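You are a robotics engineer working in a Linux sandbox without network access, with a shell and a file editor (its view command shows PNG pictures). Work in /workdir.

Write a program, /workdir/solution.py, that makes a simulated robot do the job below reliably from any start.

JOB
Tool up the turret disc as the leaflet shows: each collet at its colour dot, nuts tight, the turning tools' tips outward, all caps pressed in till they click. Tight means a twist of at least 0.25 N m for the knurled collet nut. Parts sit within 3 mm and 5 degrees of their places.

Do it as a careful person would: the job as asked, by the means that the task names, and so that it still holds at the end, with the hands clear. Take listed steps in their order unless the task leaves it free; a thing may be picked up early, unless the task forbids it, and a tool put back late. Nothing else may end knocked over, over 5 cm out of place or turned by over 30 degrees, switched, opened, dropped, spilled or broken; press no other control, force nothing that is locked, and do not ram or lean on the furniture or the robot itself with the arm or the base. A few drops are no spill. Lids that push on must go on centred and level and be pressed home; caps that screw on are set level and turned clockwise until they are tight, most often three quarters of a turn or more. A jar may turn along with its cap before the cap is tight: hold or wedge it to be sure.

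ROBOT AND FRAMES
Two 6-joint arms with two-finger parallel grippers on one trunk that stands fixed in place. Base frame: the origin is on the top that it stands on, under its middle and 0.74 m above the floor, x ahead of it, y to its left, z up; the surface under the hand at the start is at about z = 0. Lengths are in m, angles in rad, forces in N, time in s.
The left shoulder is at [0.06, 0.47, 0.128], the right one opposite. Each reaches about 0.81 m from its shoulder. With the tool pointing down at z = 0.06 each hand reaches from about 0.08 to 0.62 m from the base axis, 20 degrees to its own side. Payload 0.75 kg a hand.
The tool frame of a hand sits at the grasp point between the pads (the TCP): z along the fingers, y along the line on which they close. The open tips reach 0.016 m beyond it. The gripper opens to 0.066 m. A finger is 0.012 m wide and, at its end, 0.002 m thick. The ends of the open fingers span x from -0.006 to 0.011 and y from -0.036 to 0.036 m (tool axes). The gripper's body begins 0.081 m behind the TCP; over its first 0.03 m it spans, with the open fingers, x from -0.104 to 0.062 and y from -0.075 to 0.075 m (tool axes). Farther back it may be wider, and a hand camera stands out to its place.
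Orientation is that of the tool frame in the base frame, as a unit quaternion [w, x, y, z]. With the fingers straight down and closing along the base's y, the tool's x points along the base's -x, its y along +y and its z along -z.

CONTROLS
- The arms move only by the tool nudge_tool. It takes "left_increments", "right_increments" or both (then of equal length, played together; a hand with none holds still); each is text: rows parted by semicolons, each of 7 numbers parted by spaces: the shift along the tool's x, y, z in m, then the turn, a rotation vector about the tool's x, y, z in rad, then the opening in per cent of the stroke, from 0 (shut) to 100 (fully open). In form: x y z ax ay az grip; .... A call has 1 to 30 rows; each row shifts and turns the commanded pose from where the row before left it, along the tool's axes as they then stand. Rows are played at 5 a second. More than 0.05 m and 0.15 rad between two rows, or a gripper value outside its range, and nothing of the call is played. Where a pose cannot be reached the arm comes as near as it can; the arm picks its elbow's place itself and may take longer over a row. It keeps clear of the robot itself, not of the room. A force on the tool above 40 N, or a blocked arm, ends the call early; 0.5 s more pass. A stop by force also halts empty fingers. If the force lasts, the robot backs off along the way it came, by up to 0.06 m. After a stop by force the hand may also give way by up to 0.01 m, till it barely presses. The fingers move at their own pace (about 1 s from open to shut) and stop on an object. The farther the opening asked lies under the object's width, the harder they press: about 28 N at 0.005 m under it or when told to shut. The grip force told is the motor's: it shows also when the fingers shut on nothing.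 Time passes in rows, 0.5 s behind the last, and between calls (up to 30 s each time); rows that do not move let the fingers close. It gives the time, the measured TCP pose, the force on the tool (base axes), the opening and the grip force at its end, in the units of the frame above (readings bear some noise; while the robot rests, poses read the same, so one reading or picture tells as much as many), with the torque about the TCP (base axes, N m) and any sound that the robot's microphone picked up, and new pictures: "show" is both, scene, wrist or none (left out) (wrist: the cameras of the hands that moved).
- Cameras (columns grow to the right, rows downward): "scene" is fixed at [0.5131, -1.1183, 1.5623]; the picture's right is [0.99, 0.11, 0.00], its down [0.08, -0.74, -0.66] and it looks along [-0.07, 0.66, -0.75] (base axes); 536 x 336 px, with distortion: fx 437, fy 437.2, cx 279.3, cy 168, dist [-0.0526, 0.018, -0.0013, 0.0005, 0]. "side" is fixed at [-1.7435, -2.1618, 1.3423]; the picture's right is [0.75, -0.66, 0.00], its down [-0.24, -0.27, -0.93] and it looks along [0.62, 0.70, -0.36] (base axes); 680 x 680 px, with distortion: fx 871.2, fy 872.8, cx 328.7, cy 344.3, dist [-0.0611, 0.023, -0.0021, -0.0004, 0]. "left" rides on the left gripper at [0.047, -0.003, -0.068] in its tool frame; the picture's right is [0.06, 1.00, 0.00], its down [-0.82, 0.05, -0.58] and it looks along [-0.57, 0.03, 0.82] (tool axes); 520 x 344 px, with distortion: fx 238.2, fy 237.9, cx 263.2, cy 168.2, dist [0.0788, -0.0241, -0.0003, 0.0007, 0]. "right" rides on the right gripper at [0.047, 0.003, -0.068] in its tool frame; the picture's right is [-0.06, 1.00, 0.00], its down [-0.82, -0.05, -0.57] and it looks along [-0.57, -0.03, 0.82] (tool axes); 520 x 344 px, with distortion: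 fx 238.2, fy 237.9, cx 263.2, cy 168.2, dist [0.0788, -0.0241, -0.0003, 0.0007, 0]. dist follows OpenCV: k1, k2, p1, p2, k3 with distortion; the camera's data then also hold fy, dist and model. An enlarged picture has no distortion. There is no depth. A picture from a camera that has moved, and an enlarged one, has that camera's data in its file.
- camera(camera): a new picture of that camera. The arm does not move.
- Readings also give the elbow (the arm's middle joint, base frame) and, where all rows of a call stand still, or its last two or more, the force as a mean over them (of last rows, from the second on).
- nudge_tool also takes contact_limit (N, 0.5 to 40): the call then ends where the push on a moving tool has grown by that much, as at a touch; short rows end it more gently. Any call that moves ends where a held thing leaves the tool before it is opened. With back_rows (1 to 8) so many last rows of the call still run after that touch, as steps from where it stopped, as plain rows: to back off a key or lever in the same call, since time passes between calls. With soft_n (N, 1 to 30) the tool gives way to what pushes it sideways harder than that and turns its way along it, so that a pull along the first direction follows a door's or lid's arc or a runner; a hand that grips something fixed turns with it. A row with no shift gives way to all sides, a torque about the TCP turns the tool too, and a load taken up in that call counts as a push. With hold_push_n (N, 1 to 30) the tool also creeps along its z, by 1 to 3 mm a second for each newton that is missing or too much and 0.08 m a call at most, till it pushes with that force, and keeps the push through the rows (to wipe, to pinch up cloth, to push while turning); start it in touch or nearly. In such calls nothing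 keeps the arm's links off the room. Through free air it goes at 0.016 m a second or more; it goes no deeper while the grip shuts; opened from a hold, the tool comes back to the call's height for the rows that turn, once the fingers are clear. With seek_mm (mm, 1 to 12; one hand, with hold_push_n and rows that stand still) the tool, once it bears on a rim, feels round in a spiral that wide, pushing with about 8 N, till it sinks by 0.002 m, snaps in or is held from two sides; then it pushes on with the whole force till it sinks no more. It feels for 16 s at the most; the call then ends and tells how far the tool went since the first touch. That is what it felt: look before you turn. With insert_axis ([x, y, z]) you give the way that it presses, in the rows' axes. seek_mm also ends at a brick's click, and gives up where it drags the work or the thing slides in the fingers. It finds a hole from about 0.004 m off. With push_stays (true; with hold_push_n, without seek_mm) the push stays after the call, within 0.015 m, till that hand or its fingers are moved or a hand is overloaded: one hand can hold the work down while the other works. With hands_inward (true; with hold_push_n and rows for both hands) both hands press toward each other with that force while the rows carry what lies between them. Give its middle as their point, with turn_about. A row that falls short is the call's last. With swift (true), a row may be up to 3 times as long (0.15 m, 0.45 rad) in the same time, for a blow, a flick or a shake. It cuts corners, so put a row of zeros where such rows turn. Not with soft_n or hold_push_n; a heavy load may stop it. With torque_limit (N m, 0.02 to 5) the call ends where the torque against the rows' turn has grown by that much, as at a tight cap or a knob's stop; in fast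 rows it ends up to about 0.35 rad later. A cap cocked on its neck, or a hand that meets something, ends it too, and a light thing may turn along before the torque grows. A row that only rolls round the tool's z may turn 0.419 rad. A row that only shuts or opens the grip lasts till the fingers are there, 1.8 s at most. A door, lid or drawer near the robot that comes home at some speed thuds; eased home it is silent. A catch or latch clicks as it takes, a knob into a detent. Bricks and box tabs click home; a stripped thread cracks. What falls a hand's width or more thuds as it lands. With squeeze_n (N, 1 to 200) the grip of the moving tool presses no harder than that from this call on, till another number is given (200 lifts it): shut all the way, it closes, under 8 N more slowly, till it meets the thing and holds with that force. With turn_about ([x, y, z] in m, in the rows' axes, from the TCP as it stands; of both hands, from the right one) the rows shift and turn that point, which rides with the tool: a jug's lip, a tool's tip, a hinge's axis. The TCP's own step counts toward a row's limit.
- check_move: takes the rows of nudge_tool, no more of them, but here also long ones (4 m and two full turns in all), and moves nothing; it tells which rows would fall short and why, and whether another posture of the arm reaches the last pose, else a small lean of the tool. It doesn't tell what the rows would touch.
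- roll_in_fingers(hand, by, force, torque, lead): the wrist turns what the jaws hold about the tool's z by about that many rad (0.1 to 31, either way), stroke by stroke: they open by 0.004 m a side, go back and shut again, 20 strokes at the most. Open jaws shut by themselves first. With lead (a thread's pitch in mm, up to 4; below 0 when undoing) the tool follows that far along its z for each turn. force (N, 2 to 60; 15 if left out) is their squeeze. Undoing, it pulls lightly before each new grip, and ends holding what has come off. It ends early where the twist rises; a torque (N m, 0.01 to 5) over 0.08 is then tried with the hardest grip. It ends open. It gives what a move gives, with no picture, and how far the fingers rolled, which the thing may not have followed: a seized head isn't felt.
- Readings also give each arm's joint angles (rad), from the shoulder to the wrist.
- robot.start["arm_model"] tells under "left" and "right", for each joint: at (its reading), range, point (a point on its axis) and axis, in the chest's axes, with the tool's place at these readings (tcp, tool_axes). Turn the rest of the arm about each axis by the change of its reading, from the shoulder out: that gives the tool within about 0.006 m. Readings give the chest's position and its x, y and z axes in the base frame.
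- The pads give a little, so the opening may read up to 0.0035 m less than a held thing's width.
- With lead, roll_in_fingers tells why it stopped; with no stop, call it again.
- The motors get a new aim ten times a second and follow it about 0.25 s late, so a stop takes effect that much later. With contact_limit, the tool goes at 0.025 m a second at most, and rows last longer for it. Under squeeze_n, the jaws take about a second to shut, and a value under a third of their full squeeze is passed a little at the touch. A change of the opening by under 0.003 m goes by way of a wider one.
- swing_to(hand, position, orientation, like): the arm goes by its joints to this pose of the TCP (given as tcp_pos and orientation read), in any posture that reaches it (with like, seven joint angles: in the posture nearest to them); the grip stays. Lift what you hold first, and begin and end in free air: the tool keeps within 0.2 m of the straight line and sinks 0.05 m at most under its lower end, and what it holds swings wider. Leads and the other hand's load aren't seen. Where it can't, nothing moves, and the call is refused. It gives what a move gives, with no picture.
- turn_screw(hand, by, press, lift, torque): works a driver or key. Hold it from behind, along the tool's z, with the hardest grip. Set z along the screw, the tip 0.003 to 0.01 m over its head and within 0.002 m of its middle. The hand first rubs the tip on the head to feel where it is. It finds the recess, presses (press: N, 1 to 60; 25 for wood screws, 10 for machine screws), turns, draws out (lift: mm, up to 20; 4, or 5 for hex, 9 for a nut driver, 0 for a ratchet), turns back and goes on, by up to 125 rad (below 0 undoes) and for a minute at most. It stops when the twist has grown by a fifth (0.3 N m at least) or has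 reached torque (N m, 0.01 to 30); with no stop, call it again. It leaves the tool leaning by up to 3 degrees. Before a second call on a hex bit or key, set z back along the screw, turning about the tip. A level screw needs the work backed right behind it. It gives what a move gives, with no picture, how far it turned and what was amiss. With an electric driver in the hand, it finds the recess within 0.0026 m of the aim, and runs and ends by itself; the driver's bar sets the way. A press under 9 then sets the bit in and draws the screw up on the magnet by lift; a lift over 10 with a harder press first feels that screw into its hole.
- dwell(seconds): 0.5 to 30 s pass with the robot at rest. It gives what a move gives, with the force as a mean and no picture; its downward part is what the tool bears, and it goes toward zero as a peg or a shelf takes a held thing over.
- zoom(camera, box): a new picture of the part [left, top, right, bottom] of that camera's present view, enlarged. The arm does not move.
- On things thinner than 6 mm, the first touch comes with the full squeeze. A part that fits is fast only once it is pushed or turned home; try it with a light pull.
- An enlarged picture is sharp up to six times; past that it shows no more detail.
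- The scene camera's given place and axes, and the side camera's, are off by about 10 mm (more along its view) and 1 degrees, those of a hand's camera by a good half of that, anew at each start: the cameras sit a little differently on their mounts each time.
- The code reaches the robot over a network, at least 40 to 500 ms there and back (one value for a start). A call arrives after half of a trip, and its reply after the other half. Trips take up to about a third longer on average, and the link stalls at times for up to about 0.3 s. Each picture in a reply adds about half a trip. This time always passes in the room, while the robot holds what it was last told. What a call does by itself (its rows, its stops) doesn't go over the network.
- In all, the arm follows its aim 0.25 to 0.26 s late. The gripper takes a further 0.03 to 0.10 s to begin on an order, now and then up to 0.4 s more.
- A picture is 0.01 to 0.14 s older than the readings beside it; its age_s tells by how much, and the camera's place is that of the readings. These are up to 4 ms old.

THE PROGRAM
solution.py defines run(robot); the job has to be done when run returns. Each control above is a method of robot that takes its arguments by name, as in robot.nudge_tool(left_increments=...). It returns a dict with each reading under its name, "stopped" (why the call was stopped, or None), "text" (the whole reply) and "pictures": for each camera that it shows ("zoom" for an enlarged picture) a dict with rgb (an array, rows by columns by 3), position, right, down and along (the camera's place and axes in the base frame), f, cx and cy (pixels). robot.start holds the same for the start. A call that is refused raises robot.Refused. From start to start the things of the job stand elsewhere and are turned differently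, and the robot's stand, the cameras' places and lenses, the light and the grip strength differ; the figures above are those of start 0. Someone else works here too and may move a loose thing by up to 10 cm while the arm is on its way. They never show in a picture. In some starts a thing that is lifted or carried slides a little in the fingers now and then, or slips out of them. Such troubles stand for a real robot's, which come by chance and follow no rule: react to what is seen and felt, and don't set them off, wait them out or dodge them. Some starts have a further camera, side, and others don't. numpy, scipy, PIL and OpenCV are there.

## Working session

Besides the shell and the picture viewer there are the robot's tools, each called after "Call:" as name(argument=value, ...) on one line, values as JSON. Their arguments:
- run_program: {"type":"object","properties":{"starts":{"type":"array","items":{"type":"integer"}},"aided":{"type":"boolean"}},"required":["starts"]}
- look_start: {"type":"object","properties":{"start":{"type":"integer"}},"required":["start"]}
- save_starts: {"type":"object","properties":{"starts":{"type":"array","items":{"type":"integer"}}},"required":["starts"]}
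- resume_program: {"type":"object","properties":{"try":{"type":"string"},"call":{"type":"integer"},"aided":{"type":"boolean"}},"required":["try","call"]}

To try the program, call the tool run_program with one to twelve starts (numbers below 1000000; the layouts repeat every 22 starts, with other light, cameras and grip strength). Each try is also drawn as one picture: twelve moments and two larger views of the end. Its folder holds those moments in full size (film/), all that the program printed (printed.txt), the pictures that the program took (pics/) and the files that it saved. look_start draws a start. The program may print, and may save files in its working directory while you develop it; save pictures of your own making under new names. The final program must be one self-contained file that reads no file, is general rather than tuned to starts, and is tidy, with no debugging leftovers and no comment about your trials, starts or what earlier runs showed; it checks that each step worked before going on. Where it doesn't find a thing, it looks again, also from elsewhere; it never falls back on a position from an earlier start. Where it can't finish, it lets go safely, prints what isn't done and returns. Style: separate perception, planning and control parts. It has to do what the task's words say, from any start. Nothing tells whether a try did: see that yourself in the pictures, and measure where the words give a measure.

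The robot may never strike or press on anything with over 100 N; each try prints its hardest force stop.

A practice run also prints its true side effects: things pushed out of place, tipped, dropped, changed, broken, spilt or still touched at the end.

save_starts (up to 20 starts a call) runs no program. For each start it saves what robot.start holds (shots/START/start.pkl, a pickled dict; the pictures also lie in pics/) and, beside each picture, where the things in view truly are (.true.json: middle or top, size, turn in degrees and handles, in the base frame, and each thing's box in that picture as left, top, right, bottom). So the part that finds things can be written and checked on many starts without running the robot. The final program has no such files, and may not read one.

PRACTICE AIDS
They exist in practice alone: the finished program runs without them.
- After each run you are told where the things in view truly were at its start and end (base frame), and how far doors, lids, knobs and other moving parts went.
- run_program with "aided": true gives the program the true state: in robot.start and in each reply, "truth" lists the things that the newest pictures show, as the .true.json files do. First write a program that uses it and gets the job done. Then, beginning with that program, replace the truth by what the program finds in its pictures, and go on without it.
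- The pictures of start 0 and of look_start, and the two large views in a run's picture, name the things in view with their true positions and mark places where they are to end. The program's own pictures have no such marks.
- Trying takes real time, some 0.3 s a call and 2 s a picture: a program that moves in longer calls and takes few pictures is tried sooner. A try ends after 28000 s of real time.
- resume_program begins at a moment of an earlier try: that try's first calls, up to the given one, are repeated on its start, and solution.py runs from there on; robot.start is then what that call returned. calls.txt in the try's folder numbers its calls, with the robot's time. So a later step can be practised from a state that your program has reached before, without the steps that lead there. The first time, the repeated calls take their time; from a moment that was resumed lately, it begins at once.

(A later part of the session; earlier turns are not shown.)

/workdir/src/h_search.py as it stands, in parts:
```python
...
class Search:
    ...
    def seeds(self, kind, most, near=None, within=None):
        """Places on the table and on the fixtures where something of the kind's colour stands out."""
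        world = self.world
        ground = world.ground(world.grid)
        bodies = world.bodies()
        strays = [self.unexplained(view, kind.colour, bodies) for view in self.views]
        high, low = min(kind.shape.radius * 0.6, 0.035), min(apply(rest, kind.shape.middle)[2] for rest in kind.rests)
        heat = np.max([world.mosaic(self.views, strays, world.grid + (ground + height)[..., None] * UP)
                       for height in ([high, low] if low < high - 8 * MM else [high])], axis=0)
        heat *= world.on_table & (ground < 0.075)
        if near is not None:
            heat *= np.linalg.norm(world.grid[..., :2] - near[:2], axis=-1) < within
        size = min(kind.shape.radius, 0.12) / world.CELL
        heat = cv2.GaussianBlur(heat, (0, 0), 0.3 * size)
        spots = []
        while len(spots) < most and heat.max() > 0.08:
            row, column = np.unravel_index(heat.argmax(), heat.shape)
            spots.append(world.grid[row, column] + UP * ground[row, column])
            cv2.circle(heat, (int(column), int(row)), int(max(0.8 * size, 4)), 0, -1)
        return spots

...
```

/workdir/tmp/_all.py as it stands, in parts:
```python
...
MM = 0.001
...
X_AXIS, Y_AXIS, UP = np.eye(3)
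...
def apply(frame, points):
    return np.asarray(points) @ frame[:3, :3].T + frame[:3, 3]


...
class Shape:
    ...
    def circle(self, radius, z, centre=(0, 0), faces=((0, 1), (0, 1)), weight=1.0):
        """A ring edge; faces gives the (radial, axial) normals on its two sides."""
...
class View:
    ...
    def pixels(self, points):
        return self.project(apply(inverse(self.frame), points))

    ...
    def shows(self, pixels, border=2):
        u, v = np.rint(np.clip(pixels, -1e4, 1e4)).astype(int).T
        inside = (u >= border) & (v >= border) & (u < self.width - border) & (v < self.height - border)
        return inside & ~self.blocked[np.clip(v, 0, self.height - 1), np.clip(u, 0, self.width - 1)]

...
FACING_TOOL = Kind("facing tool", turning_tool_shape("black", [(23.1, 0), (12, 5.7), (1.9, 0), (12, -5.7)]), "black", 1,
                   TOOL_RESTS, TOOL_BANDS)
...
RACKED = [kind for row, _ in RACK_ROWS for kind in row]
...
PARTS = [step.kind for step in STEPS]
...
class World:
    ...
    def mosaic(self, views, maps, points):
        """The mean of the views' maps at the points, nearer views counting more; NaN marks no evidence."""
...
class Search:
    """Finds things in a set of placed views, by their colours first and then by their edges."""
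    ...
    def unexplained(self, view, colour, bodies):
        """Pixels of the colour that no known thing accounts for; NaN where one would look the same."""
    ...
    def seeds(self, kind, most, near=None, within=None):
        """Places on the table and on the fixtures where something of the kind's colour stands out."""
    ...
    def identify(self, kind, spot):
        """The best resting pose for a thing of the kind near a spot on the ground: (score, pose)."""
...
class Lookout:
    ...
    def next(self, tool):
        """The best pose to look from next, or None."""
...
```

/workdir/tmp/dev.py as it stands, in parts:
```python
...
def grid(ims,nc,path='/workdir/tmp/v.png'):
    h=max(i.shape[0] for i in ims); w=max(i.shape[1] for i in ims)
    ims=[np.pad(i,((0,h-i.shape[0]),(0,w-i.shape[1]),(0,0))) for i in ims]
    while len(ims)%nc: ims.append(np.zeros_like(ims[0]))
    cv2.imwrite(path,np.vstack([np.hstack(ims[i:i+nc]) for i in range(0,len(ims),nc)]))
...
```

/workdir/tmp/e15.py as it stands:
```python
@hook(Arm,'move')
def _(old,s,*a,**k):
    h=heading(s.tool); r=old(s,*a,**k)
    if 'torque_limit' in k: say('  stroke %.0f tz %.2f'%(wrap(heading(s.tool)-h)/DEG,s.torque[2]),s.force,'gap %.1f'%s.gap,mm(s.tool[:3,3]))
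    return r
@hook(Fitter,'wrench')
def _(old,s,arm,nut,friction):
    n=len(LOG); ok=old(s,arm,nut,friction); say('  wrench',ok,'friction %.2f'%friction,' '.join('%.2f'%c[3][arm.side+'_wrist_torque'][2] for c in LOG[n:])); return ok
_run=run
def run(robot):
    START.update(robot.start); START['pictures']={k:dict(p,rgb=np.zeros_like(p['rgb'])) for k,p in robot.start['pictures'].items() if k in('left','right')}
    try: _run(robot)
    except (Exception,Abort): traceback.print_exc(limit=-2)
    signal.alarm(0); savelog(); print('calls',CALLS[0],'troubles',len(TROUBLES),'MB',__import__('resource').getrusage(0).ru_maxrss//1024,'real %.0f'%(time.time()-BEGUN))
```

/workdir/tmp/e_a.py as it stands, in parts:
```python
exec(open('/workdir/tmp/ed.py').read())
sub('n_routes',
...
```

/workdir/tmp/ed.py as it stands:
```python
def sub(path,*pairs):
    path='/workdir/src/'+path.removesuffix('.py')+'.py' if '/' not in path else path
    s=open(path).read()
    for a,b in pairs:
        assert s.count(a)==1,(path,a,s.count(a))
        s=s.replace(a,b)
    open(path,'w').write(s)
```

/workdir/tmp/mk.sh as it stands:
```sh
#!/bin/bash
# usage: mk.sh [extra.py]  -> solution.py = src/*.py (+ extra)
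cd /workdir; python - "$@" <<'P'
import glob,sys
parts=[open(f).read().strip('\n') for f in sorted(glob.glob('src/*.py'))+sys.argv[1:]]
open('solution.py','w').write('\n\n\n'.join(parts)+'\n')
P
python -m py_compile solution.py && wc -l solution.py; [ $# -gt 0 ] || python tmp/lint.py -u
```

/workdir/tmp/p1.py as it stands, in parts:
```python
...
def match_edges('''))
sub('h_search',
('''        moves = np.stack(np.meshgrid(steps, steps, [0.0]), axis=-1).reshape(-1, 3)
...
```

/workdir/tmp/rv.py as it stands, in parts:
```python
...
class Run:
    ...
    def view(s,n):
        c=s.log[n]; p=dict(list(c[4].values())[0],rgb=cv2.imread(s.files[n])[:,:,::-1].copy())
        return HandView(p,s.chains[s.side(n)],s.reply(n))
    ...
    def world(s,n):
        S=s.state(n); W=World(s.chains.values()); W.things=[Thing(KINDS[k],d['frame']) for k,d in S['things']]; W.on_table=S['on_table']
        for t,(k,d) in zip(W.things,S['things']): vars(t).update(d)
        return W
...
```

```bash
cd /workdir && cat src/t_job.py src/s_fitter.py
```

```text
# =============================================================================
# The job
# =============================================================================

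class Job:
    ATTEMPTS = 16

    def __init__(self, crew):
        self.crew, self.world = crew, crew.world
        self.chains = [arm.chain for arm in crew.arms]
        self.scout, self.handler = Scout(crew), Handler(crew)
        self.to_do = list(STEPS)
        self.holds = []   # what the hands are trying just now

    @staticmethod
    def source(arm):
        return InHand(arm.chain, arm.held.kind, arm.grasp._replace(frame=inverse(arm.grip)))

    def loose(self, kind):
        return [thing for thing in self.world.all_of(kind) if not thing.fitted]

    def fetch(self, step):
        """Pick up the part that can best be brought to the step's seat."""
        if not self.loose(step.kind):
            self.scout.hunt([step.kind] * (len(self.world.all_of(step.kind)) + 1), 4)
        if not self.loose(step.kind):
            raise GiveUp(f"no {step.kind.name} was found")
        thing, route = choose_part(self.world, self.chains, step, self.loose(step.kind))
        if route.cost == np.inf:
            raise Trouble(f"no hand can get at the {step.kind.name}", thing.middle)
        self.holds = [route.start]
        self.handler.pick(thing, route.start)

    def carry_on(self, fitter, arm):
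        """Take the held part one leg further."""
        thing = arm.held
        route = Router(self.world, self.chains, fitter.step, thing).onward(self.source(arm))
        self.holds = [hold for hold in (route.end, route.taker) if hold.chain]
        if route.way == "seat":
            fitter.insert(route.end)
        elif route.way == "air":
            self.handler.hand_over(route.end, route.taker)
        elif route.way:
            self.handler.set_down(route.end)
            if route.way == "anyhow" or not arm.sure:
                self.scout.look_again(thing.middle)
        else:
            raise Trouble(f"there is no way on for the {thing.kind.name}")

    def advance(self, step):
        """Do the next piece of a step's work; returns whether the step is done."""
        fitter = Fitter(self.crew, self.scout, self.handler, step)
        thing, arm = fitter.fitted(step.kind), next((arm for arm in self.crew.arms if arm.held), None)
        self.holds = []
        if thing and step.kind is NUT:
            fitter.tighten(thing)
        elif arm:
            self.carry_on(fitter, arm)
        elif not thing and not (step.kind in self.scout.missing(PARTS) and fitter.search_seat()):
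            self.fetch(step)
        return thing is not None

    def recover(self, trouble):
        """Draw the hands clear, and look again where things may have changed."""
        self.world.setbacks += [hold.tool for hold in self.holds]
        self.holds = []
        for arm in sorted(self.crew.arms, key=lambda arm: arm.held is not None):
            self.handler.draw_clear(arm)
        if trouble.spot is not None:
            self.scout.look_again(trouble.spot)

    def persist(self, what, attempt):
        """Repeat an attempt, recovering from what goes wrong, until it says that it is done."""
        self.world.setbacks, pending = [], None
        for _ in range(self.ATTEMPTS):
            try:
                if pending:
                    self.recover(pending)
                pending = None
                if attempt():
                    return
            except Trouble as trouble:
                print(f"{what}: {trouble}")
                pending = trouble
        raise GiveUp(f"too much went wrong with {what}")

    def work(self):
        self.persist("the survey", self.scout.survey)
        while self.to_do:
            self.persist(self.to_do[0], lambda: self.advance(self.to_do[0]))
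            del self.to_do[0]

    def withdraw(self):
        """Put down whatever is held, and take the hands clear."""
        for arm in sorted(self.crew.arms, key=lambda arm: arm.held is None):
            self.handler.draw_clear(arm)
            if arm.held:
                router, source = Router(self.world, self.chains, self.to_do[0], arm.held), self.source(arm)
                route = cheapest([router.aside([source]), router.anyhow(source)])
                if route.cost == np.inf:
                    raise Trouble(f"there is no safe place for the {arm.held.kind.name}")
                self.handler.set_down(route.end)
            self.crew.park(arm)
        return True


def run(robot):
    job = Job(Crew(robot))
    try:
        job.work()
    except (GiveUp, ArithmeticError, LookupError, ValueError) as reason:
        print(f"Stopped: {reason}")
    try:
        job.persist("clearing the hands", job.withdraw)
    except GiveUp as reason:
        print(f"Stopped: {reason}")
    print("Not done: " + "; ".join(map(str, job.to_do)) if job.to_do else "The disc is tooled up.")
# =============================================================================
# Control: seating the parts
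# =============================================================================

class Fitter:
    """Does one step's work at the disc."""

    # Where each attempt aims, in millimetres off the seat as it is seen: along the fingers' width, and their stroke.
    PROBES = [(0.3, 0), (0.3, 0), (-1, 0), (1.5, 0), (0.3, 0), (0.3, 1.3), (0.3, -1.3), (-2.3, 0), (2.6, 0)]
    GENTLE = 8
    CAP_PUSH = 28
    FLUSH = 4
    TIGHT = 0.33
    SEEN, LIKELY, SURE = 0.3, 0.27, 0.38

    def __init__(self, crew, scout, handler, step):
        self.crew, self.world, self.scout, self.handler, self.step = crew, crew.world, scout, handler, step
        self.disc = self.world.all_of(DISC)[0]
        self.place = self.disc.frame @ step.place
        self.mouth = -np.inf if step.over else self.place[2, 3] + step.entry * MM   # the part is hidden below this

    def fitted(self, kind):
        """The thing of a kind that is already fitted at this step's station, or None."""
        return next((thing for thing in self.world.all_of(kind)
                     if thing.fitted and np.linalg.norm((thing.frame - self.place)[:2, 3]) < 0.01), None)

    def sight_seat(self, arm):
        """The small motion from where the seat is held to be to where this hand sees it."""
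        error = sight_fixed(self.world, arm.view(), self.disc, self.disc.frame, 8 * MM).frame @ inverse(self.disc.frame)
        if self.step.seat is not DISC:
            seat = self.fitted(self.step.seat)
            view = arm.zoom(apply(seat.frame, seat.shape.corners[seat.shape.corners[:, 2] > 0.02]), 4)
            fit = sight_fixed(self.world, view, seat, error @ seat.frame, 3 * MM)
            if fit.support > self.SEEN:
                error = fit.frame @ inverse(seat.frame)
        return error

    def above(self, arm, target, height):
        """The tool's pose with the held part that many millimetres over the target."""
        return shift(z=height * MM) @ target @ inverse(arm.grip)

    def insert(self, hold):
        """Put the held part in its seat, unless it has moved so in the fingers that its way must be planned anew."""
        arm, step = self.crew.arm_for(hold), self.step
        thing, planned, hover = arm.held, arm.grip, step.entry + step.over + HOVER
        self.place = shift(z=(self.place - hold.frame)[2, 3]) @ hold.frame
        self.crew.go(arm, raised(arm.chain, self.above(arm, self.place, hover), RUN_UP))
        snaps = self.crew.link.snaps
        for probe in self.PROBES:
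            self.handler.check_grip(arm)
            if thing.shape.moved(planned, arm.grip) > 7 * MM:
                return
            arm.move([self.above(arm, self.place, hover)], straight=True, speed=0.07)
            if self.lower(arm, probe) or self.crew.link.snaps > snaps:
                break
            arm.relax()
            off_mouth = abs(self.height_of(thing.frame) - step.entry) > 4.5
            self.lift(arm, hover)
            if off_mouth and not step.kind.stands:
                self.gauge(arm)
                self.lift(arm, hover)
                planned = arm.grip
        else:
            raise Trouble(f"the {thing.kind.name} does not go in")
        if step.kind in CAPS:
            self.press(arm, snaps)
        arm.relax()
        reached = (thing.frame - self.place)[2, 3] / MM
        thing.frame = self.place
        self.handler.let_go(arm, hold.opening)
        if step.kind in CAPS:
            self.snap_in(arm, thing, snaps)
        elif self.inspect(arm, thing, step.proud, reached) > step.proud + self.FLUSH:
            raise Trouble(f"the {thing.kind.name} has not gone all the way in")
        thing.frame, thing.fitted = self.place, True

    def lift(self, arm, hover):
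        """Draw the held part up out of the seat, to where a new attempt begins."""
        arm.glide(self.above(arm, self.place, max(hover - 14, self.height_of(arm.held.frame) + 8)), UP, step=0.014, give=0.03)
        arm.move([raised(arm.chain, self.above(arm, self.place, hover), RUN_UP)], straight=True, speed=0.1)

    def gauge(self, arm):
        """Touch the rim of the seat with the held part's foot, to learn how far it has slid in the fingers."""
        rim, reach = shift(*arm.tool[:3, 1] * 5 * MM) @ self.place, slide_range(arm.held.shape) / MM
        arm.move([self.above(arm, rim, self.step.entry + reach + 6)], straight=True, speed=0.07)
        if not arm.glide(self.above(arm, rim, self.step.entry - reach), -UP, arm.grip[:3, 3], 5 * MM, 4 * MM):
            arm.grip = arm.grip @ shift(z=(self.step.entry - self.height_of(arm.held.frame)) * MM)
            arm.held.frame = arm.tool @ arm.grip

    def lower(self, arm, probe):
        """Let the held part down into its seat, aiming off by the probe; whether it went in."""
        step, foot, across = self.step, arm.grip[:3, 3], arm.tool[:3, 1]
        target = shift(*(probe[0] * np.cross(across, UP) + probe[1] * across) * MM) @ self.sight_seat(arm) @ self.place
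        if step.over and not arm.glide(self.above(arm, target, step.entry + 14), -UP, foot, 7 * MM):
            return False
        arm.glide(self.above(arm, target, step.entry + 2), -UP, foot, 4 * MM)
        return np.linalg.norm((arm.held.frame - target)[:2, 3]) < 1.8 * MM and self.sink(arm, target)

    def sink(self, arm, target):
        """Go down till the held part is home, resists, or is pushed aside; whether it is well inside its seat."""
        step, limit = self.step, np.clip(arm.force[2], 0, 8) + self.GENTLE
        for count in range(16):
            offset = (arm.held.frame - target)[:3, 3] / MM
            height = offset[2]
            astray = np.linalg.norm(offset[:2]) > 3 and not (step.kind.stands and height < step.entry - 8)
            if height < step.proud + 1 or astray or arm.force[2] > limit or arm.held_back(-UP, 6 * MM):
                break
            stride = min(4 if height > step.entry - 4 else 8, height - step.proud + 1)
            if not arm.nudge(-np.r_[offset[:2] * (count == 0), stride] * MM):
                return False
        inside = step.entry - 2.5 if step.kind in CAPS else max(step.proud + 2.5, (0.6 if arm.sure else 0.3) * step.entry)
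        return not astray and height < inside

    def press(self, arm, snaps):
        """Push straight down, harder and harder, until there is a click."""
        for _ in range(9):
            if self.crew.link.snaps > snaps or arm.force[2] > self.CAP_PUSH or not arm.nudge(-UP * 5 * MM):
                break

    def snap_in(self, arm, thing, snaps):
        """Press on a cap with shut fingers until it has clicked."""
        for _ in range(3):
            if self.crew.link.snaps > snaps:
                return
            start, axes = arm.tool, arm.tool[:3, :3]
            self.inspect(arm, thing, self.step.proud, self.step.entry)
            self.crew.go(arm, start)
            tips = finger_shape(0).corners @ axes.T
            lowest = tips[tips[:, 2] < tips[:, 2].min() + 2 * MM].mean(axis=0)
            tool = pose(apply(thing.frame, (0, 0, thing.shape.bounds[1, 2])) - lowest, axes)
            arm.set_opening(0)
            arm.move([shift(z=0.02) @ tool], straight=True, speed=0.1)
            arm.glide(tool, -UP, step=5 * MM)
            self.press(arm, snaps)
            arm.glide(shift(z=0.03) @ tool, UP, step=0.016, give=0.02)
            arm.opening = arm.STROKE
            arm.move([tool @ shift(z=-BACK_OFF)], straight=True, speed=0.1)
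        if self.crew.link.snaps == snaps:
            raise Trouble(f"the {thing.kind.name} does not click in")

    def inspect(self, arm, thing, expected, highest):
        """Look that the part stands on its seat's axis; returns how many millimetres it is above its place."""
        guesses = [shift(z=height * MM) @ self.place for height in (expected, *np.arange(0, highest + 3, 4))]
        guesses += self.askew()
        view = arm.zoom(np.vstack([apply(frame, thing.shape.corners * (1.3, 1.3, 1)) for frame in guesses]), 4)
        score, frame = sight_seated(self.world, [view], thing, guesses, self.mouth)
        if score < self.SURE or abs(self.height_of(frame) - expected) > self.FLUSH:
            score, frame = max((score, frame), self.look_round(thing, guesses), key=lambda seen: seen[0])
        if score < self.LIKELY:
            thing.fitted = False
            raise Trouble(f"the {thing.kind.name} is not in its seat", thing.middle)
        thing.frame = frame
        if not self.faces_right(frame):
            raise Trouble(f"the {thing.kind.name} does not point outward")
        return self.height_of(frame)

    def askew(self):
        """The poses in which the part could sit turned wrongly: a tool in its pocket, a holder caught on the hub."""
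        if self.step.kind in HOLDERS:
            return [shift(z=(HUB_HEIGHT - 1) * MM) @ self.place @ turn(UP, angle * DEG) for angle in range(9, 90, 9)]
        return [self.place @ turn(UP, angle * DEG) for angle in (90, 180, 270) if self.step.kind.symmetry == 1]

    def faces_right(self, frame):
        return self.step.kind.symmetry != 1 or frame[:3, 0] @ self.place[:3, 0] > 0.9

    def look_round(self, thing, guesses):
        views = self.scout.close_ups([apply(self.place, thing.shape.middle)], 0.045, thing)
        return sight_seated(self.world, views, thing, guesses, self.mouth)

    def search_seat(self):
        """Look whether a part that was lost sight of has got into this seat; returns whether it is home there."""
        step, thing = self.step, Thing(self.step.kind, self.place)
        score, thing.frame = self.look_round(thing, [shift(z=z * MM) @ self.place for z in np.arange(step.proud, step.entry, 4)])
        if score > self.SURE:
            self.world.things.append(thing)
            if step.kind not in CAPS and self.height_of(thing.frame) < step.proud + self.FLUSH:
                thing.frame, thing.fitted = self.place, True
        return thing.fitted

    def height_of(self, frame):
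        middle = self.step.kind.shape.middle
        return (apply(frame, middle) - apply(self.place, middle))[2] / MM

    def tighten(self, nut):
        """Screw a nut down, stroke by stroke, until it is tight."""
        chain, tools = plan_stroke([arm.chain for arm in self.crew.arms], Obstacles(self.world.bodies(nut)), self.place)
        if chain is None:
            raise Trouble("no hand gets at the nut")
        arm = next(arm for arm in self.crew.arms if arm.chain is chain)
        self.crew.go(arm, tools[0] @ shift(z=-BACK_OFF))
        height = np.clip(self.inspect(arm, nut, self.step.proud, self.step.proud), 0, self.step.proud)
        arm.opening = NUT_OPENING
        self.crew.go(arm, shift(z=height * MM) @ tools[0] @ shift(z=-BACK_OFF))
        self.handler.reach(arm, nut, shift(z=height * MM) @ tools[0])
        turns, friction = (len(tools) - 1) * STROKE_STEP / (2 * math.pi), [0.1]
        for _ in range(math.ceil(5.5 / turns)):
            self.handler.shut(arm, nut, NUT.bands[0].width)
            height = max(0.0, height - NUT_LEAD * turns)
            stroke = stroke_from(arm.tool, shift(z=(height - 2) * MM) @ tools)
            resists = arm.move(stroke, straight=True, near=True, torque_limit=0.3)["stopped"]
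            friction += [] if resists else [arm.torque[2]]
            arm.set_opening(NUT_OPENING)
            arm.move(stroke_from(arm.tool, shift(z=height * MM) @ tools[::-1]), straight=True)
            if resists and self.wrench(arm, nut, np.median(friction)):
                break
        else:
            raise Trouble("the nut does not come tight")
        arm.relax()
        self.handler.let_go(arm, NUT_OPENING)
        if self.inspect(arm, nut, 0, self.step.proud) > self.FLUSH:
            raise Trouble("the nut binds before it is down")
        nut.frame = self.place

    def wrench(self, arm, nut, friction):
        """Twist the nut on by small steps; whether it holds against the twist that makes it tight."""
        self.handler.shut(arm, nut, NUT.bands[0].width)
        axis, most = shift(*apply(arm.tool, PAD[:3, 3])), 0.0
        for _ in range(12):
            arm.steer(axis @ turn(UP, -0.04) @ inverse(axis))
            most = max(most, arm.torque[2] - friction)
            if most > self.TIGHT + 0.07:
                break
        return most > self.TIGHT
```

```bash
cd /workdir && tmp/mk.sh tmp/devlog.py tmp/e15.py >/dev/null; cat > tmp/t117.py <<'E'
exec(open('/workdir/tmp/rv.py').read())
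R=Run('040_start156'); kind=FACING_TOOL
W=R.world(1333); W.handled={kind}; W.things=[t for t in W.things if t.fitted or t.kind not in RACKED]
P=np.array([0.272,-0.175,0.015])
ims=[]
for n in range(1272,1304):
    if n in R.files and R.log[n][1]=='camera':
        v=R.view(n); px=v.pixels(P[None])[0]; ok=v.shows(px[None])[0]
        print(n,np.round(px),ok,np.round(np.linalg.norm(v.frame[:3,3]-P),2))
E
python tmp/t117.py; sed -n 1,60p tmp/rv.py
```

```text
1287 [262. 161.] True 0.46
1289 [206.  49.] True 0.44
1291 [ 258. -131.] False 0.4
1295 [226. 155.] True 0.41
1297 [293.  81.] True 0.38
1299 [203. 106.] True 0.41
1301 [324. 173.] True 0.45
1303 [372. 145.] False 0.42
exec(open('/workdir/tmp/dev.py').read())
KINDS={k.name:k for k in [DISC,PLATE,RACK,LEAFLET,MAST,ARM_BASE,*PARTS]}
class Run:
    def __init__(s,name):
        s.dir='/workdir/runs/'+name; s.D=D=pickle.load(open(s.dir+'/log.pkl','rb'))
        files=sorted((f for f in glob.glob(s.dir+'/pics/*.png') if int(os.path.basename(f).split('_')[0])>0),key=lambda f:int(os.path.basename(f).split('_')[0]))
        calls=[c for c in D['log'] if c[4]]; files=files[len(files)-len(calls):] if len(files)>len(calls) and D['log'][0][0]>1 else files
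        s.files={c[0]:f for c,f in zip(calls,files)}; s.log={c[0]:c for c in D['log']}
        s.chains={k:Chain(D['start'],k) for k in('left','right')}
        if D['states']:
            for c,d in zip(s.chains.values(),list(D['states'].values())[-1]['arms']): c.errors=d['errors']; c.camera_gains=d['gains']; c.calibrated=True
    def reply(s,n):
        r=dict(s.D['start'])
        for k in range(n-6,n+1):
            if k in s.log: r.update(s.log[k][3])
        return r
    def side(s,n): return s.log[n][2]['camera']
    def view(s,n):
        c=s.log[n]; p=dict(list(c[4].values())[0],rgb=cv2.imread(s.files[n])[:,:,::-1].copy())
        return HandView(p,s.chains[s.side(n)],s.reply(n))
    def tool(s,n,side=None):
        c=s.chains[side or s.side(n)]; r=c.read_tool(s.reply(n)); return c.true_tool(r)
    def state(s,n): return s.D['states'][max(k for k in s.D['states'] if k<=n)]
    def world(s,n):
        S=s.state(n); W=World(s.chains.values()); W.things=[Thing(KINDS[k],d['frame']) for k,d in S['things']]; W.on_table=S['on_table']
        for t,(k,d) in zip(W.things,S['things']): vars(t).update(d)
        return W
    def notes(s,tag): return sorted(int(os.path.basename(f)[1:5]) for f in glob.glob(s.dir+'/n*_%s.png'%tag))
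    def held(s,n):
        S=s.state(n); a=S['arms'][s.side(n)=='right']
        return (KINDS[S['things'][a['held']][0]],a['grip'],a['grasp']) if a['held'] is not None else (None,None,None)
def big(view,items,scale=2,crop=None):
    im=(np.clip((view.rgb[:,:,::-1]/255.)**0.6,0,1)*255).astype(np.uint8)
    im=cv2.resize(im,None,fx=scale,fy=scale,interpolation=cv2.INTER_CUBIC)
    for k,(shape,F) in enumerate(items):
        for u,v in (outline_in(view,shape,inverse(view.frame)@F)[1]+.5)*scale-.5: cv2.circle(im,(int(round(u)),int(round(v))),1,[(0,0,255),(0,255,255),(255,0,255)][k%3],-1)
    return im
```

```bash
cd /workdir && cat src/q_scout.py
```

```text
# =============================================================================
# Control: looking about
# =============================================================================

class Scout:
    """Takes the hands' cameras round the table and keeps the world up to date."""

    def __init__(self, crew):
        self.crew, self.world = crew, crew.world
        self.eyes = []       # where the present search has looked from
        self.overview = []   # the wide views that the survey starts from

    def tour(self, arm, places, stops, *apart_from):
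        """Bring an arm to one good viewpoint after another; yields its lookout at each."""
        lookout = Lookout(arm.lens, places, self.world.bodies(*apart_from), self.eyes)
        for _ in range(stops):
            tool = lookout.next(arm.tool)
            if tool is None:
                return
            self.crew.go(arm, tool)
            if arm.opening < arm.STROKE:
                arm.set_opening(arm.STROKE)
            yield lookout

    def share(self, spots):
        """For each empty hand, the spots that lie nearer to it than to another."""
        arms = [arm for arm in self.crew.arms if not arm.held]
        nearest = np.argmin([np.linalg.norm(spots - arm.chain.shoulder, axis=1) for arm in arms], axis=0)
        return [(arm, nearest == i) for i, arm in enumerate(arms) if (nearest == i).any()]

    def sweep(self, stops, near=None, within=None):
        """Wide views that cover the table as far as the arms reach, or a part of it."""
        spots = self.world.grid[::8, ::8][self.world.on_table[::8, ::8]]
        spots = spots[np.linalg.norm(spots - near * (1, 1, 0), axis=1) < within] if near is not None else spots
        spots = spots + UP * (self.world.ground(spots) + 0.02)[:, None]
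        views = []
        for arm, mine in self.share(spots):
            mine &= np.linalg.norm(spots - arm.chain.shoulder, axis=1) < 0.7
            if mine.any():
                for lookout in self.tour(arm, spots[mine, None], stops):
                    views.append(arm.view())
                    if lookout.wanted.max() < 0.15:
                        break
        return views

    def close_ups(self, spots, radius=0.045, *apart_from):
        """Enlarged views of each spot, from two sides at least."""
        spots, views = np.array(spots), []
        for arm, mine in self.share(spots):
            places = np.array([ring_round(spot, radius) for spot in spots[mine]])
            counts = np.zeros(len(places))
            for lookout in self.tour(arm, places, 2 + len(places), *apart_from):
                due = (lookout.seen > 0.2 * lookout.seen.max()) & (counts < 2)
                while due.any():
                    views.append(arm.zoom(places[np.argmax(due * lookout.seen)], 3.5))
                    shown = views[-1].shows(views[-1].pixels(places.reshape(-1, 3))).reshape(len(places), -1).all(axis=1)
                    shown[np.argmax(due * lookout.seen)] = True
                    counts += shown & due
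                    due &= ~shown
                lookout.wanted = (counts < 2) / (1 + 0.5 * counts)
        return views

    def calibrate(self):
        """Sweep the table, and learn the arms' errors from the disc; returns the views."""
        survey = Survey(self.world, [arm.chain for arm in self.crew.arms])
        for arm in self.crew.arms:
            arm.move([shift(z=VANTAGE_HEIGHT - arm.tool[2, 3]) @ arm.tool], straight=True)
        views = self.sweep(12)
        for arm in self.crew.arms:
            survey.learn_camera([view for view in views if view.chain is arm.chain])
        survey.find_disc(views)
        for arm in self.crew.arms if survey.disc else ():
            arm.lens.relocate()
            views += [arm.view() for _ in self.tour(arm, [ring_round(survey.disc.frame[:3, 3] + UP * 0.02, 0.06)], 6)]
        if not survey.find_disc(views):
            self.eyes += [view.frame[:3, 3] for view in views]
            raise Trouble("the disc was not seen by both hands")
        survey.refine(views)
        self.world.find_table(views)
        self.find_fixtures([LEAFLET], views)
        close = []
        for arm in self.crew.arms:
            for tool in working_poses(arm.lens, survey.disc.frame, Obstacles(self.world.bodies())):
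                self.crew.go(arm, tool)
                close.append(arm.view())
            survey.refine(close)
        survey.refine(close + views)
        return views

    def survey(self):
        """Find everything that the job needs, and what stands in its way."""
        self.overview = self.overview or self.calibrate()
        self.take_stock(self.overview)
        self.hunt(PARTS, 1)
        self.overview = []
        return True

    def missing(self, kinds):
        return list((Counter(kinds) - Counter(thing.kind for thing in self.world.things)).elements())

    def hunt(self, kinds, rounds):
        """Search the whole table, from new viewpoints each round, while one of these things is lacking."""
        for _ in range(rounds):
            if self.missing(kinds):
                self.take_stock(self.sweep(14))

    def look_again(self, spot):
        """Forget the loose things round a spot, and find them anew."""
        held = [arm.held for arm in self.crew.arms]
        stale = [thing for thing in self.world.things if thing.kind in (*PARTS, PLATE, RACK) and not thing.fitted
                 and thing not in held and np.linalg.norm((thing.middle - spot)[:2]) < 0.11 + thing.shape.radius]
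        stale += [thing for thing in self.world.things if self.world.rack_round(thing.frame) in stale and thing not in held]
        views = self.sweep(6, spot, 0.22)
        self.world.things = [thing for thing in self.world.things if thing not in stale]
        self.take_stock(views, spot, 0.35)

    def find_fixtures(self, kinds, views):
        for kind in self.missing(kinds):
            if not Search(self.world, views).find([kind])[0]:
                views += self.sweep(8)
                Search(self.world, views).find([kind])
        self.crew.lowest = TRAVEL_HEIGHT

    def take_stock(self, views, near=None, within=None):
        """Find whatever the world lacks, starting from these wide views."""
        self.find_fixtures([LEAFLET, PLATE, RACK], views)
        for rack in self.world.all_of(RACK):
            if self.missing(RACKED) and (near is None or np.linalg.norm(rack.middle - near) < within):
                close = self.close_ups(apply(rack.frame, [(0, y, 0.015) for y in (-0.07, 0, 0.07)]), 0.055)
                Search(self.world, close).find_racked(self.missing(RACKED), rack)
                views += close
        if self.missing(PARTS):
            views += self.find(self.missing(PARTS), views, near, within)
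        self.eyes = self.eyes + [view.frame[:3, 3] for view in views] if self.missing(PARTS) else []

    def find(self, kinds, views, near=None, within=None):
        """Search wide views for things, and enter those that close-ups bear out; returns the close-ups."""
        sighted, doubtful = Search(self.world, views).find(kinds, near, within)
        spots = [thing.middle for thing in sighted]
        for _, kind, frame in doubtful:
            spot = apply(frame, kind.shape.middle)
            if len(spots) < len(kinds) + 1 and all(np.linalg.norm(spot - other) > 0.03 for other in spots):
                spots.append(spot)
        close = self.close_ups(spots, 0.045, *sighted) if spots else []
        self.world.things = [thing for thing in self.world.things if thing not in sighted]
        if close:
            Search(self.world, close).find(kinds, near, within, close=True)
        return close
```

```bash
cd /workdir && cat >> tmp/t117.py <<'E'
tiles=[]
for n in (1287,1289,1295,1297,1299,1301):
    v=R.view(n); px=v.pixels(P[None])[0].astype(int)
    im=big(v,[],4); x,y=px*4
    im=cv2.copyMakeBorder(im,200,200,200,200,0)[y:y+400,x:x+400]
    tiles.append(im)
cv2.imwrite('tmp/v.png',np.vstack([np.hstack(tiles[:3]),np.hstack(tiles[3:])]))
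wide=[R.view(n) for n in range(1272,1304) if n in R.files and R.log[n][1]=='camera']
S=Search(W,wide)
print([np.round(s*1e3) for s in S.seeds(kind,24)])
print(S.identify(kind,P*(1,1,0)))
print([(t.kind.name,np.round(t.middle*1e3)) for t in W.things if not t.fitted])
E
python tmp/t117.py
```

```text
1287 [262. 161.] True 0.46
1289 [206.  49.] True 0.44
1291 [ 258. -131.] False 0.4
1295 [226. 155.] True 0.41
1297 [293.  81.] True 0.38
1299 [203. 106.] True 0.41
1301 [324. 173.] True 0.45
1303 [372. 145.] False 0.42
[array([445.,  90.,  59.]), array([475., 100.,  59.]), array([450., 120.,  59.]), array([420.,  70.,  59.]), array([375., 230.,  68.]), array([470.,  70.,  59.]), array([300.,  85.,  59.]), array([370., 260.,  59.]), array([15., 30.,  0.]), array([480., 130.,  59.]), array([370., 200.,  68.]), array([445., 185.,  59.]), array([445., 150.,  59.]), array([505., 105.,   0.]), array([415., 100.,  68.]), array([25.,  0.,  0.]), array([445.,  50.,  59.]), array([290., 115.,  59.]), array([ 30., -30.,   0.]), array([510., 135.,   0.]), array([270., 140.,  59.]), array([370., 310.,  37.]), array([ 265., -175.,    0.]), array([ 185., -520.,    0.])]
(np.float64(0.36074157037770727), array([[-0.025, -0.512, -0.859,  0.302],
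       [ 0.044,  0.858, -0.512, -0.155],
       [ 0.999, -0.051,  0.001,  0.004],
       [ 0.   ,  0.   ,  0.   ,  1.   ]]))
[('mast', array([-99.,   0., 350.])), ('arm base', array([ 18., 470.,  75.])), ('arm base', array([  18., -470.,   75.])), ('disc', array([365., 153.,  44.])), ('leaflet', array([714., 144., 130.])), ('plate', array([403., 419.,  18.])), ('rack', array([ 462., -178.,   15.]))]
```

View /workdir/tmp/v.png

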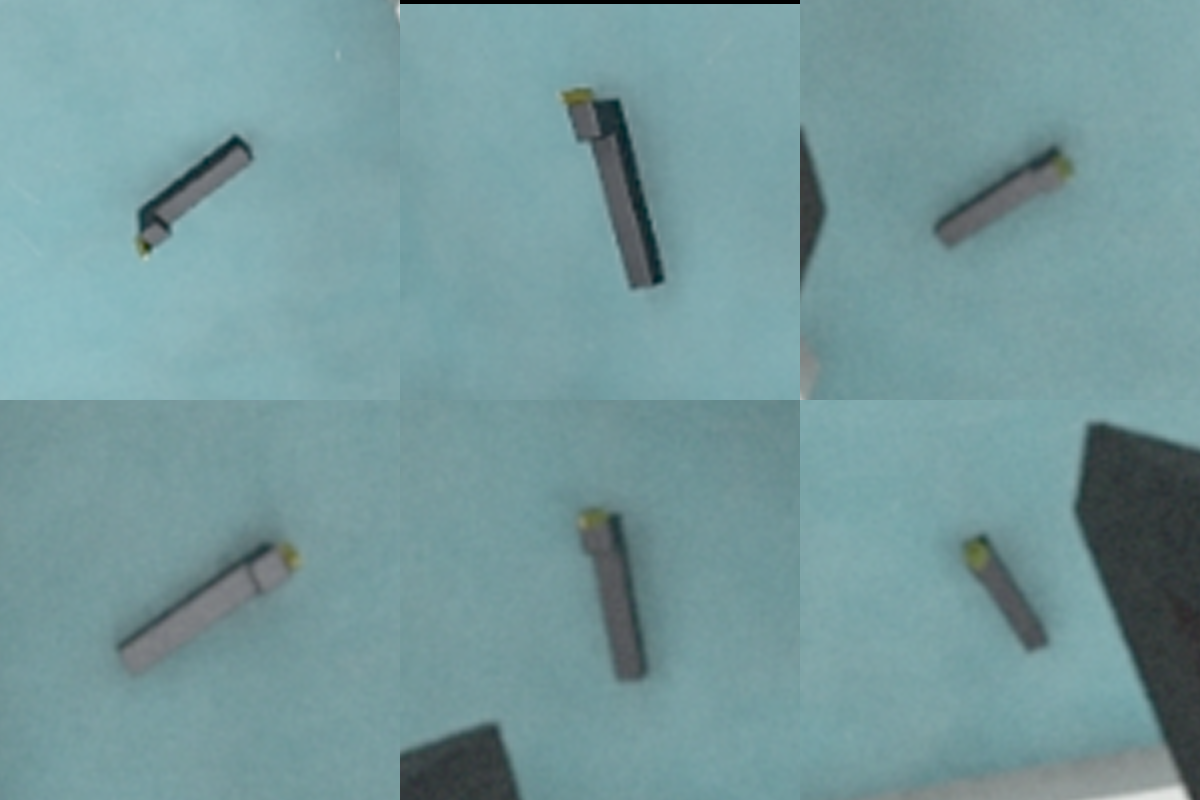

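```bash
cd /workdir && cat > tmp/t118.py <<'E'
exec(open('/workdir/tmp/rv.py').read())
def seeds2(self, kind, most, near=None, within=None, k=0.0):
        world = self.world
        ground = world.ground(world.grid)
        bodies = world.bodies()
        strays = [self.unexplained(view, kind.colour, bodies) for view in self.views]
        high, low = min(kind.shape.radius * 0.6, 0.035), min(apply(rest, kind.shape.middle)[2] for rest in kind.rests)
        heat = np.max([world.mosaic(self.views, strays, world.grid + (ground + height)[..., None] * UP)
                       for height in ([high, low] if low < high - 8 * MM else [high])], axis=0)
        heat *= world.on_table & (ground < 0.075)
        size = min(kind.shape.radius, 0.12) / world.CELL
        out={}
        for k,s in ((0,1),(0.7,1.0),(1.0,1.0),(1.0,1.5),(1.3,1.5)):
          h = cv2.GaussianBlur(heat, (0, 0), 0.3 * size)-k*cv2.GaussianBlur(heat, (0, 0), s*size)
          spots = []
          while len(spots) < most and h.max() > 0.03:
            row, column = np.unravel_index(h.argmax(), h.shape)
            spots.append((world.grid[row, column],h.max()))
            cv2.circle(h, (int(column), int(row)), int(max(0.8 * size, 4)), 0, -1)
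          out[k,s]=spots
        return out
def report(W,wide,kind,Ps):
    out=seeds2(Search(W,wide),kind,40)
    line=f'{kind.name:16s}'
    for key,spots in out.items():
        rs=[]
        for P in Ps:
            r=next(((i,h) for i,(s,h) in enumerate(spots) if np.linalg.norm((s-P)[:2])<0.022),(99,0)); rs.append(r)
        line+='  %2d/%.2f'%(max(r[0] for r in rs)-len(Ps)+1,min(r[1] for r in rs))
    print(line)
R=Run('040_start156'); kind=FACING_TOOL
W=R.world(1333); W.things=[t for t in W.things if t.fitted or t.kind not in RACKED]
wide=[R.view(n) for n in range(1272,1304) if n in R.files and R.log[n][1]=='camera']
report(W,wide,kind,[np.array([0.272,-0.175,0.015])])
for name in sys.argv[1:]:
    R=Run(name); print(name)
    ks=sorted(R.D['states']); n=next(k for k in ks if len(R.D['states'][k]['things'])>=26)
    W=R.world(n); parts=[t for t in W.things if t.kind in PARTS and t.kind not in RACKED]
    W.things=[t for t in W.things if t not in parts]
    wide=[R.view(m) for m in range(1,n) if m in R.files and R.log[m][1]=='camera']
    wide=[v for v in wide if v.frame[2,3]>0.2][:30]
    for kind in dict.fromkeys(t.kind for t in parts):
        report(W,wide,kind,[t.middle for t in parts if t.kind is kind])
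E
time python tmp/t118.py 040_start155 040_start156 040_start157 040_start158 040_start159 040_start160 040_start161 040_start162
```

```text
facing tool       22/0.48   9/0.41   4/0.38   7/0.43   3/0.41
040_start155
nut               12/0.69   3/0.53   2/0.46   2/0.57   2/0.53
blue cap           0/0.83   0/0.61   0/0.52   0/0.67   0/0.62
orange cap         0/0.97   0/0.70   0/0.59   0/0.77   0/0.71
turning holder     1/0.77   2/0.58   2/0.50   3/0.58   2/0.53
collet holder      1/0.66   0/0.54   0/0.48   0/0.57   0/0.54
040_start156
blue cap           0/0.50   0/0.40   0/0.35   0/0.41   0/0.38
turning holder     0/0.79   0/0.64   0/0.58   0/0.67   0/0.64
nut                5/0.81   1/0.61   0/0.52   0/0.66   0/0.61
orange cap         0/0.97   0/0.71   0/0.60   0/0.77   0/0.71
collet holder      1/0.72   0/0.57   0/0.51   0/0.61   0/0.57
040_start157
blue cap           0/0.85   0/0.64   0/0.55   0/0.70   0/0.65
turning holder     1/0.78   0/0.63   0/0.57   0/0.67   0/0.63
nut                1/0.85   1/0.62   0/0.53   1/0.66   0/0.61
orange cap         0/0.96   0/0.72   0/0.61   0/0.78   0/0.73
collet holder      0/0.71   0/0.58   0/0.53   0/0.61   0/0.58
040_start158
blue cap           0/0.91   0/0.69   0/0.58   0/0.75   0/0.70
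nut                1/0.88   0/0.66   0/0.57   0/0.72   0/0.67
collet holder      3/0.57   1/0.45   0/0.40   1/0.48   0/0.45
turning holder     0/0.80   0/0.65   2/0.55   0/0.66   0/0.59
orange cap         0/0.97   0/0.70   0/0.59   0/0.77   0/0.70
040_start159
orange cap         0/0.97   0/0.72   0/0.61   0/0.78   0/0.72
blue cap           0/0.80   0/0.60   0/0.52   0/0.66   0/0.61
nut                0/0.84   0/0.63   0/0.53   0/0.67   0/0.61
turning holder     0/0.79   0/0.63   0/0.56   0/0.65   0/0.60
collet holder      4/0.61   1/0.48   0/0.42   1/0.51   0/0.48
040_start160
blue cap           0/0.88   0/0.66   0/0.56   0/0.72   0/0.67
turning holder     0/0.79   0/0.66   0/0.60   0/0.68   0/0.64
nut                1/0.91   0/0.67   0/0.57   0/0.74   0/0.68
collet holder      1/0.66   0/0.54   0/0.49   0/0.57   0/0.55
orange cap         0/0.97   0/0.71   0/0.59   0/0.78   0/0.72
040_start161
turning holder    98/0.00  98/0.00  98/0.00  98/0.00  98/0.00
orange cap         0/0.96   0/0.69   0/0.58   0/0.75   0/0.69
blue cap           0/0.88   0/0.67   0/0.58   0/0.73   0/0.68
nut                1/0.80   0/0.59   0/0.50   1/0.62   1/0.56
collet holder      2/0.61   0/0.49   0/0.44   0/0.52   0/0.49
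040_start162
blue cap           0/0.84   0/0.64   0/0.55   0/0.69   0/0.65
nut                2/0.85   0/0.63   0/0.53   0/0.68   0/0.63
turning holder     0/0.79   0/0.65   0/0.60   0/0.68   0/0.64
orange cap         0/0.95   0/0.70   0/0.59   0/0.76   0/0.71
collet holder      0/0.65   0/0.52   0/0.45   0/0.53   0/0.49
real	0m20.169s
user	0m16.989s
sys	0m0.380s
```

```bash
cd /workdir && python - <<'E'
exec(open('tmp/ed.py').read())
sub('h_search',("""        heat = cv2.GaussianBlur(heat, (0, 0), 0.3 * size)
""","""        surroundings = cv2.GaussianBlur(heat, (0, 0), 1.5 * size) if kind in PARTS else 0
        heat = cv2.GaussianBlur(heat, (0, 0), 0.3 * size) - 1.3 * surroundings
"""))
E
grep -n "surroundings" src/h_search.py; tmp/mk.sh | grep -v "unused local\|neighbors\|__str__"; tmp/mk.sh tmp/devlog.py tmp/e15.py; python tmp/t116.py; cp -r src tmp/src_ctx15
```

```text
57:        surroundings = cv2.GaussianBlur(heat, (0, 0), 1.5 * size) if kind in PARTS else 0
58:        heat = cv2.GaussianBlur(heat, (0, 0), 0.3 * size) - 1.3 * surroundings
3016 solution.py
3151 solution.py
[('threading tool', array([ 515., -263.,   39.]))]
[] [(np.float64(0.36), array([ 271., -172.,   13.])), (np.float64(0.36), array([ 271., -172.,   13.])), (0.35, array([394., 278.,  66.]))]
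```

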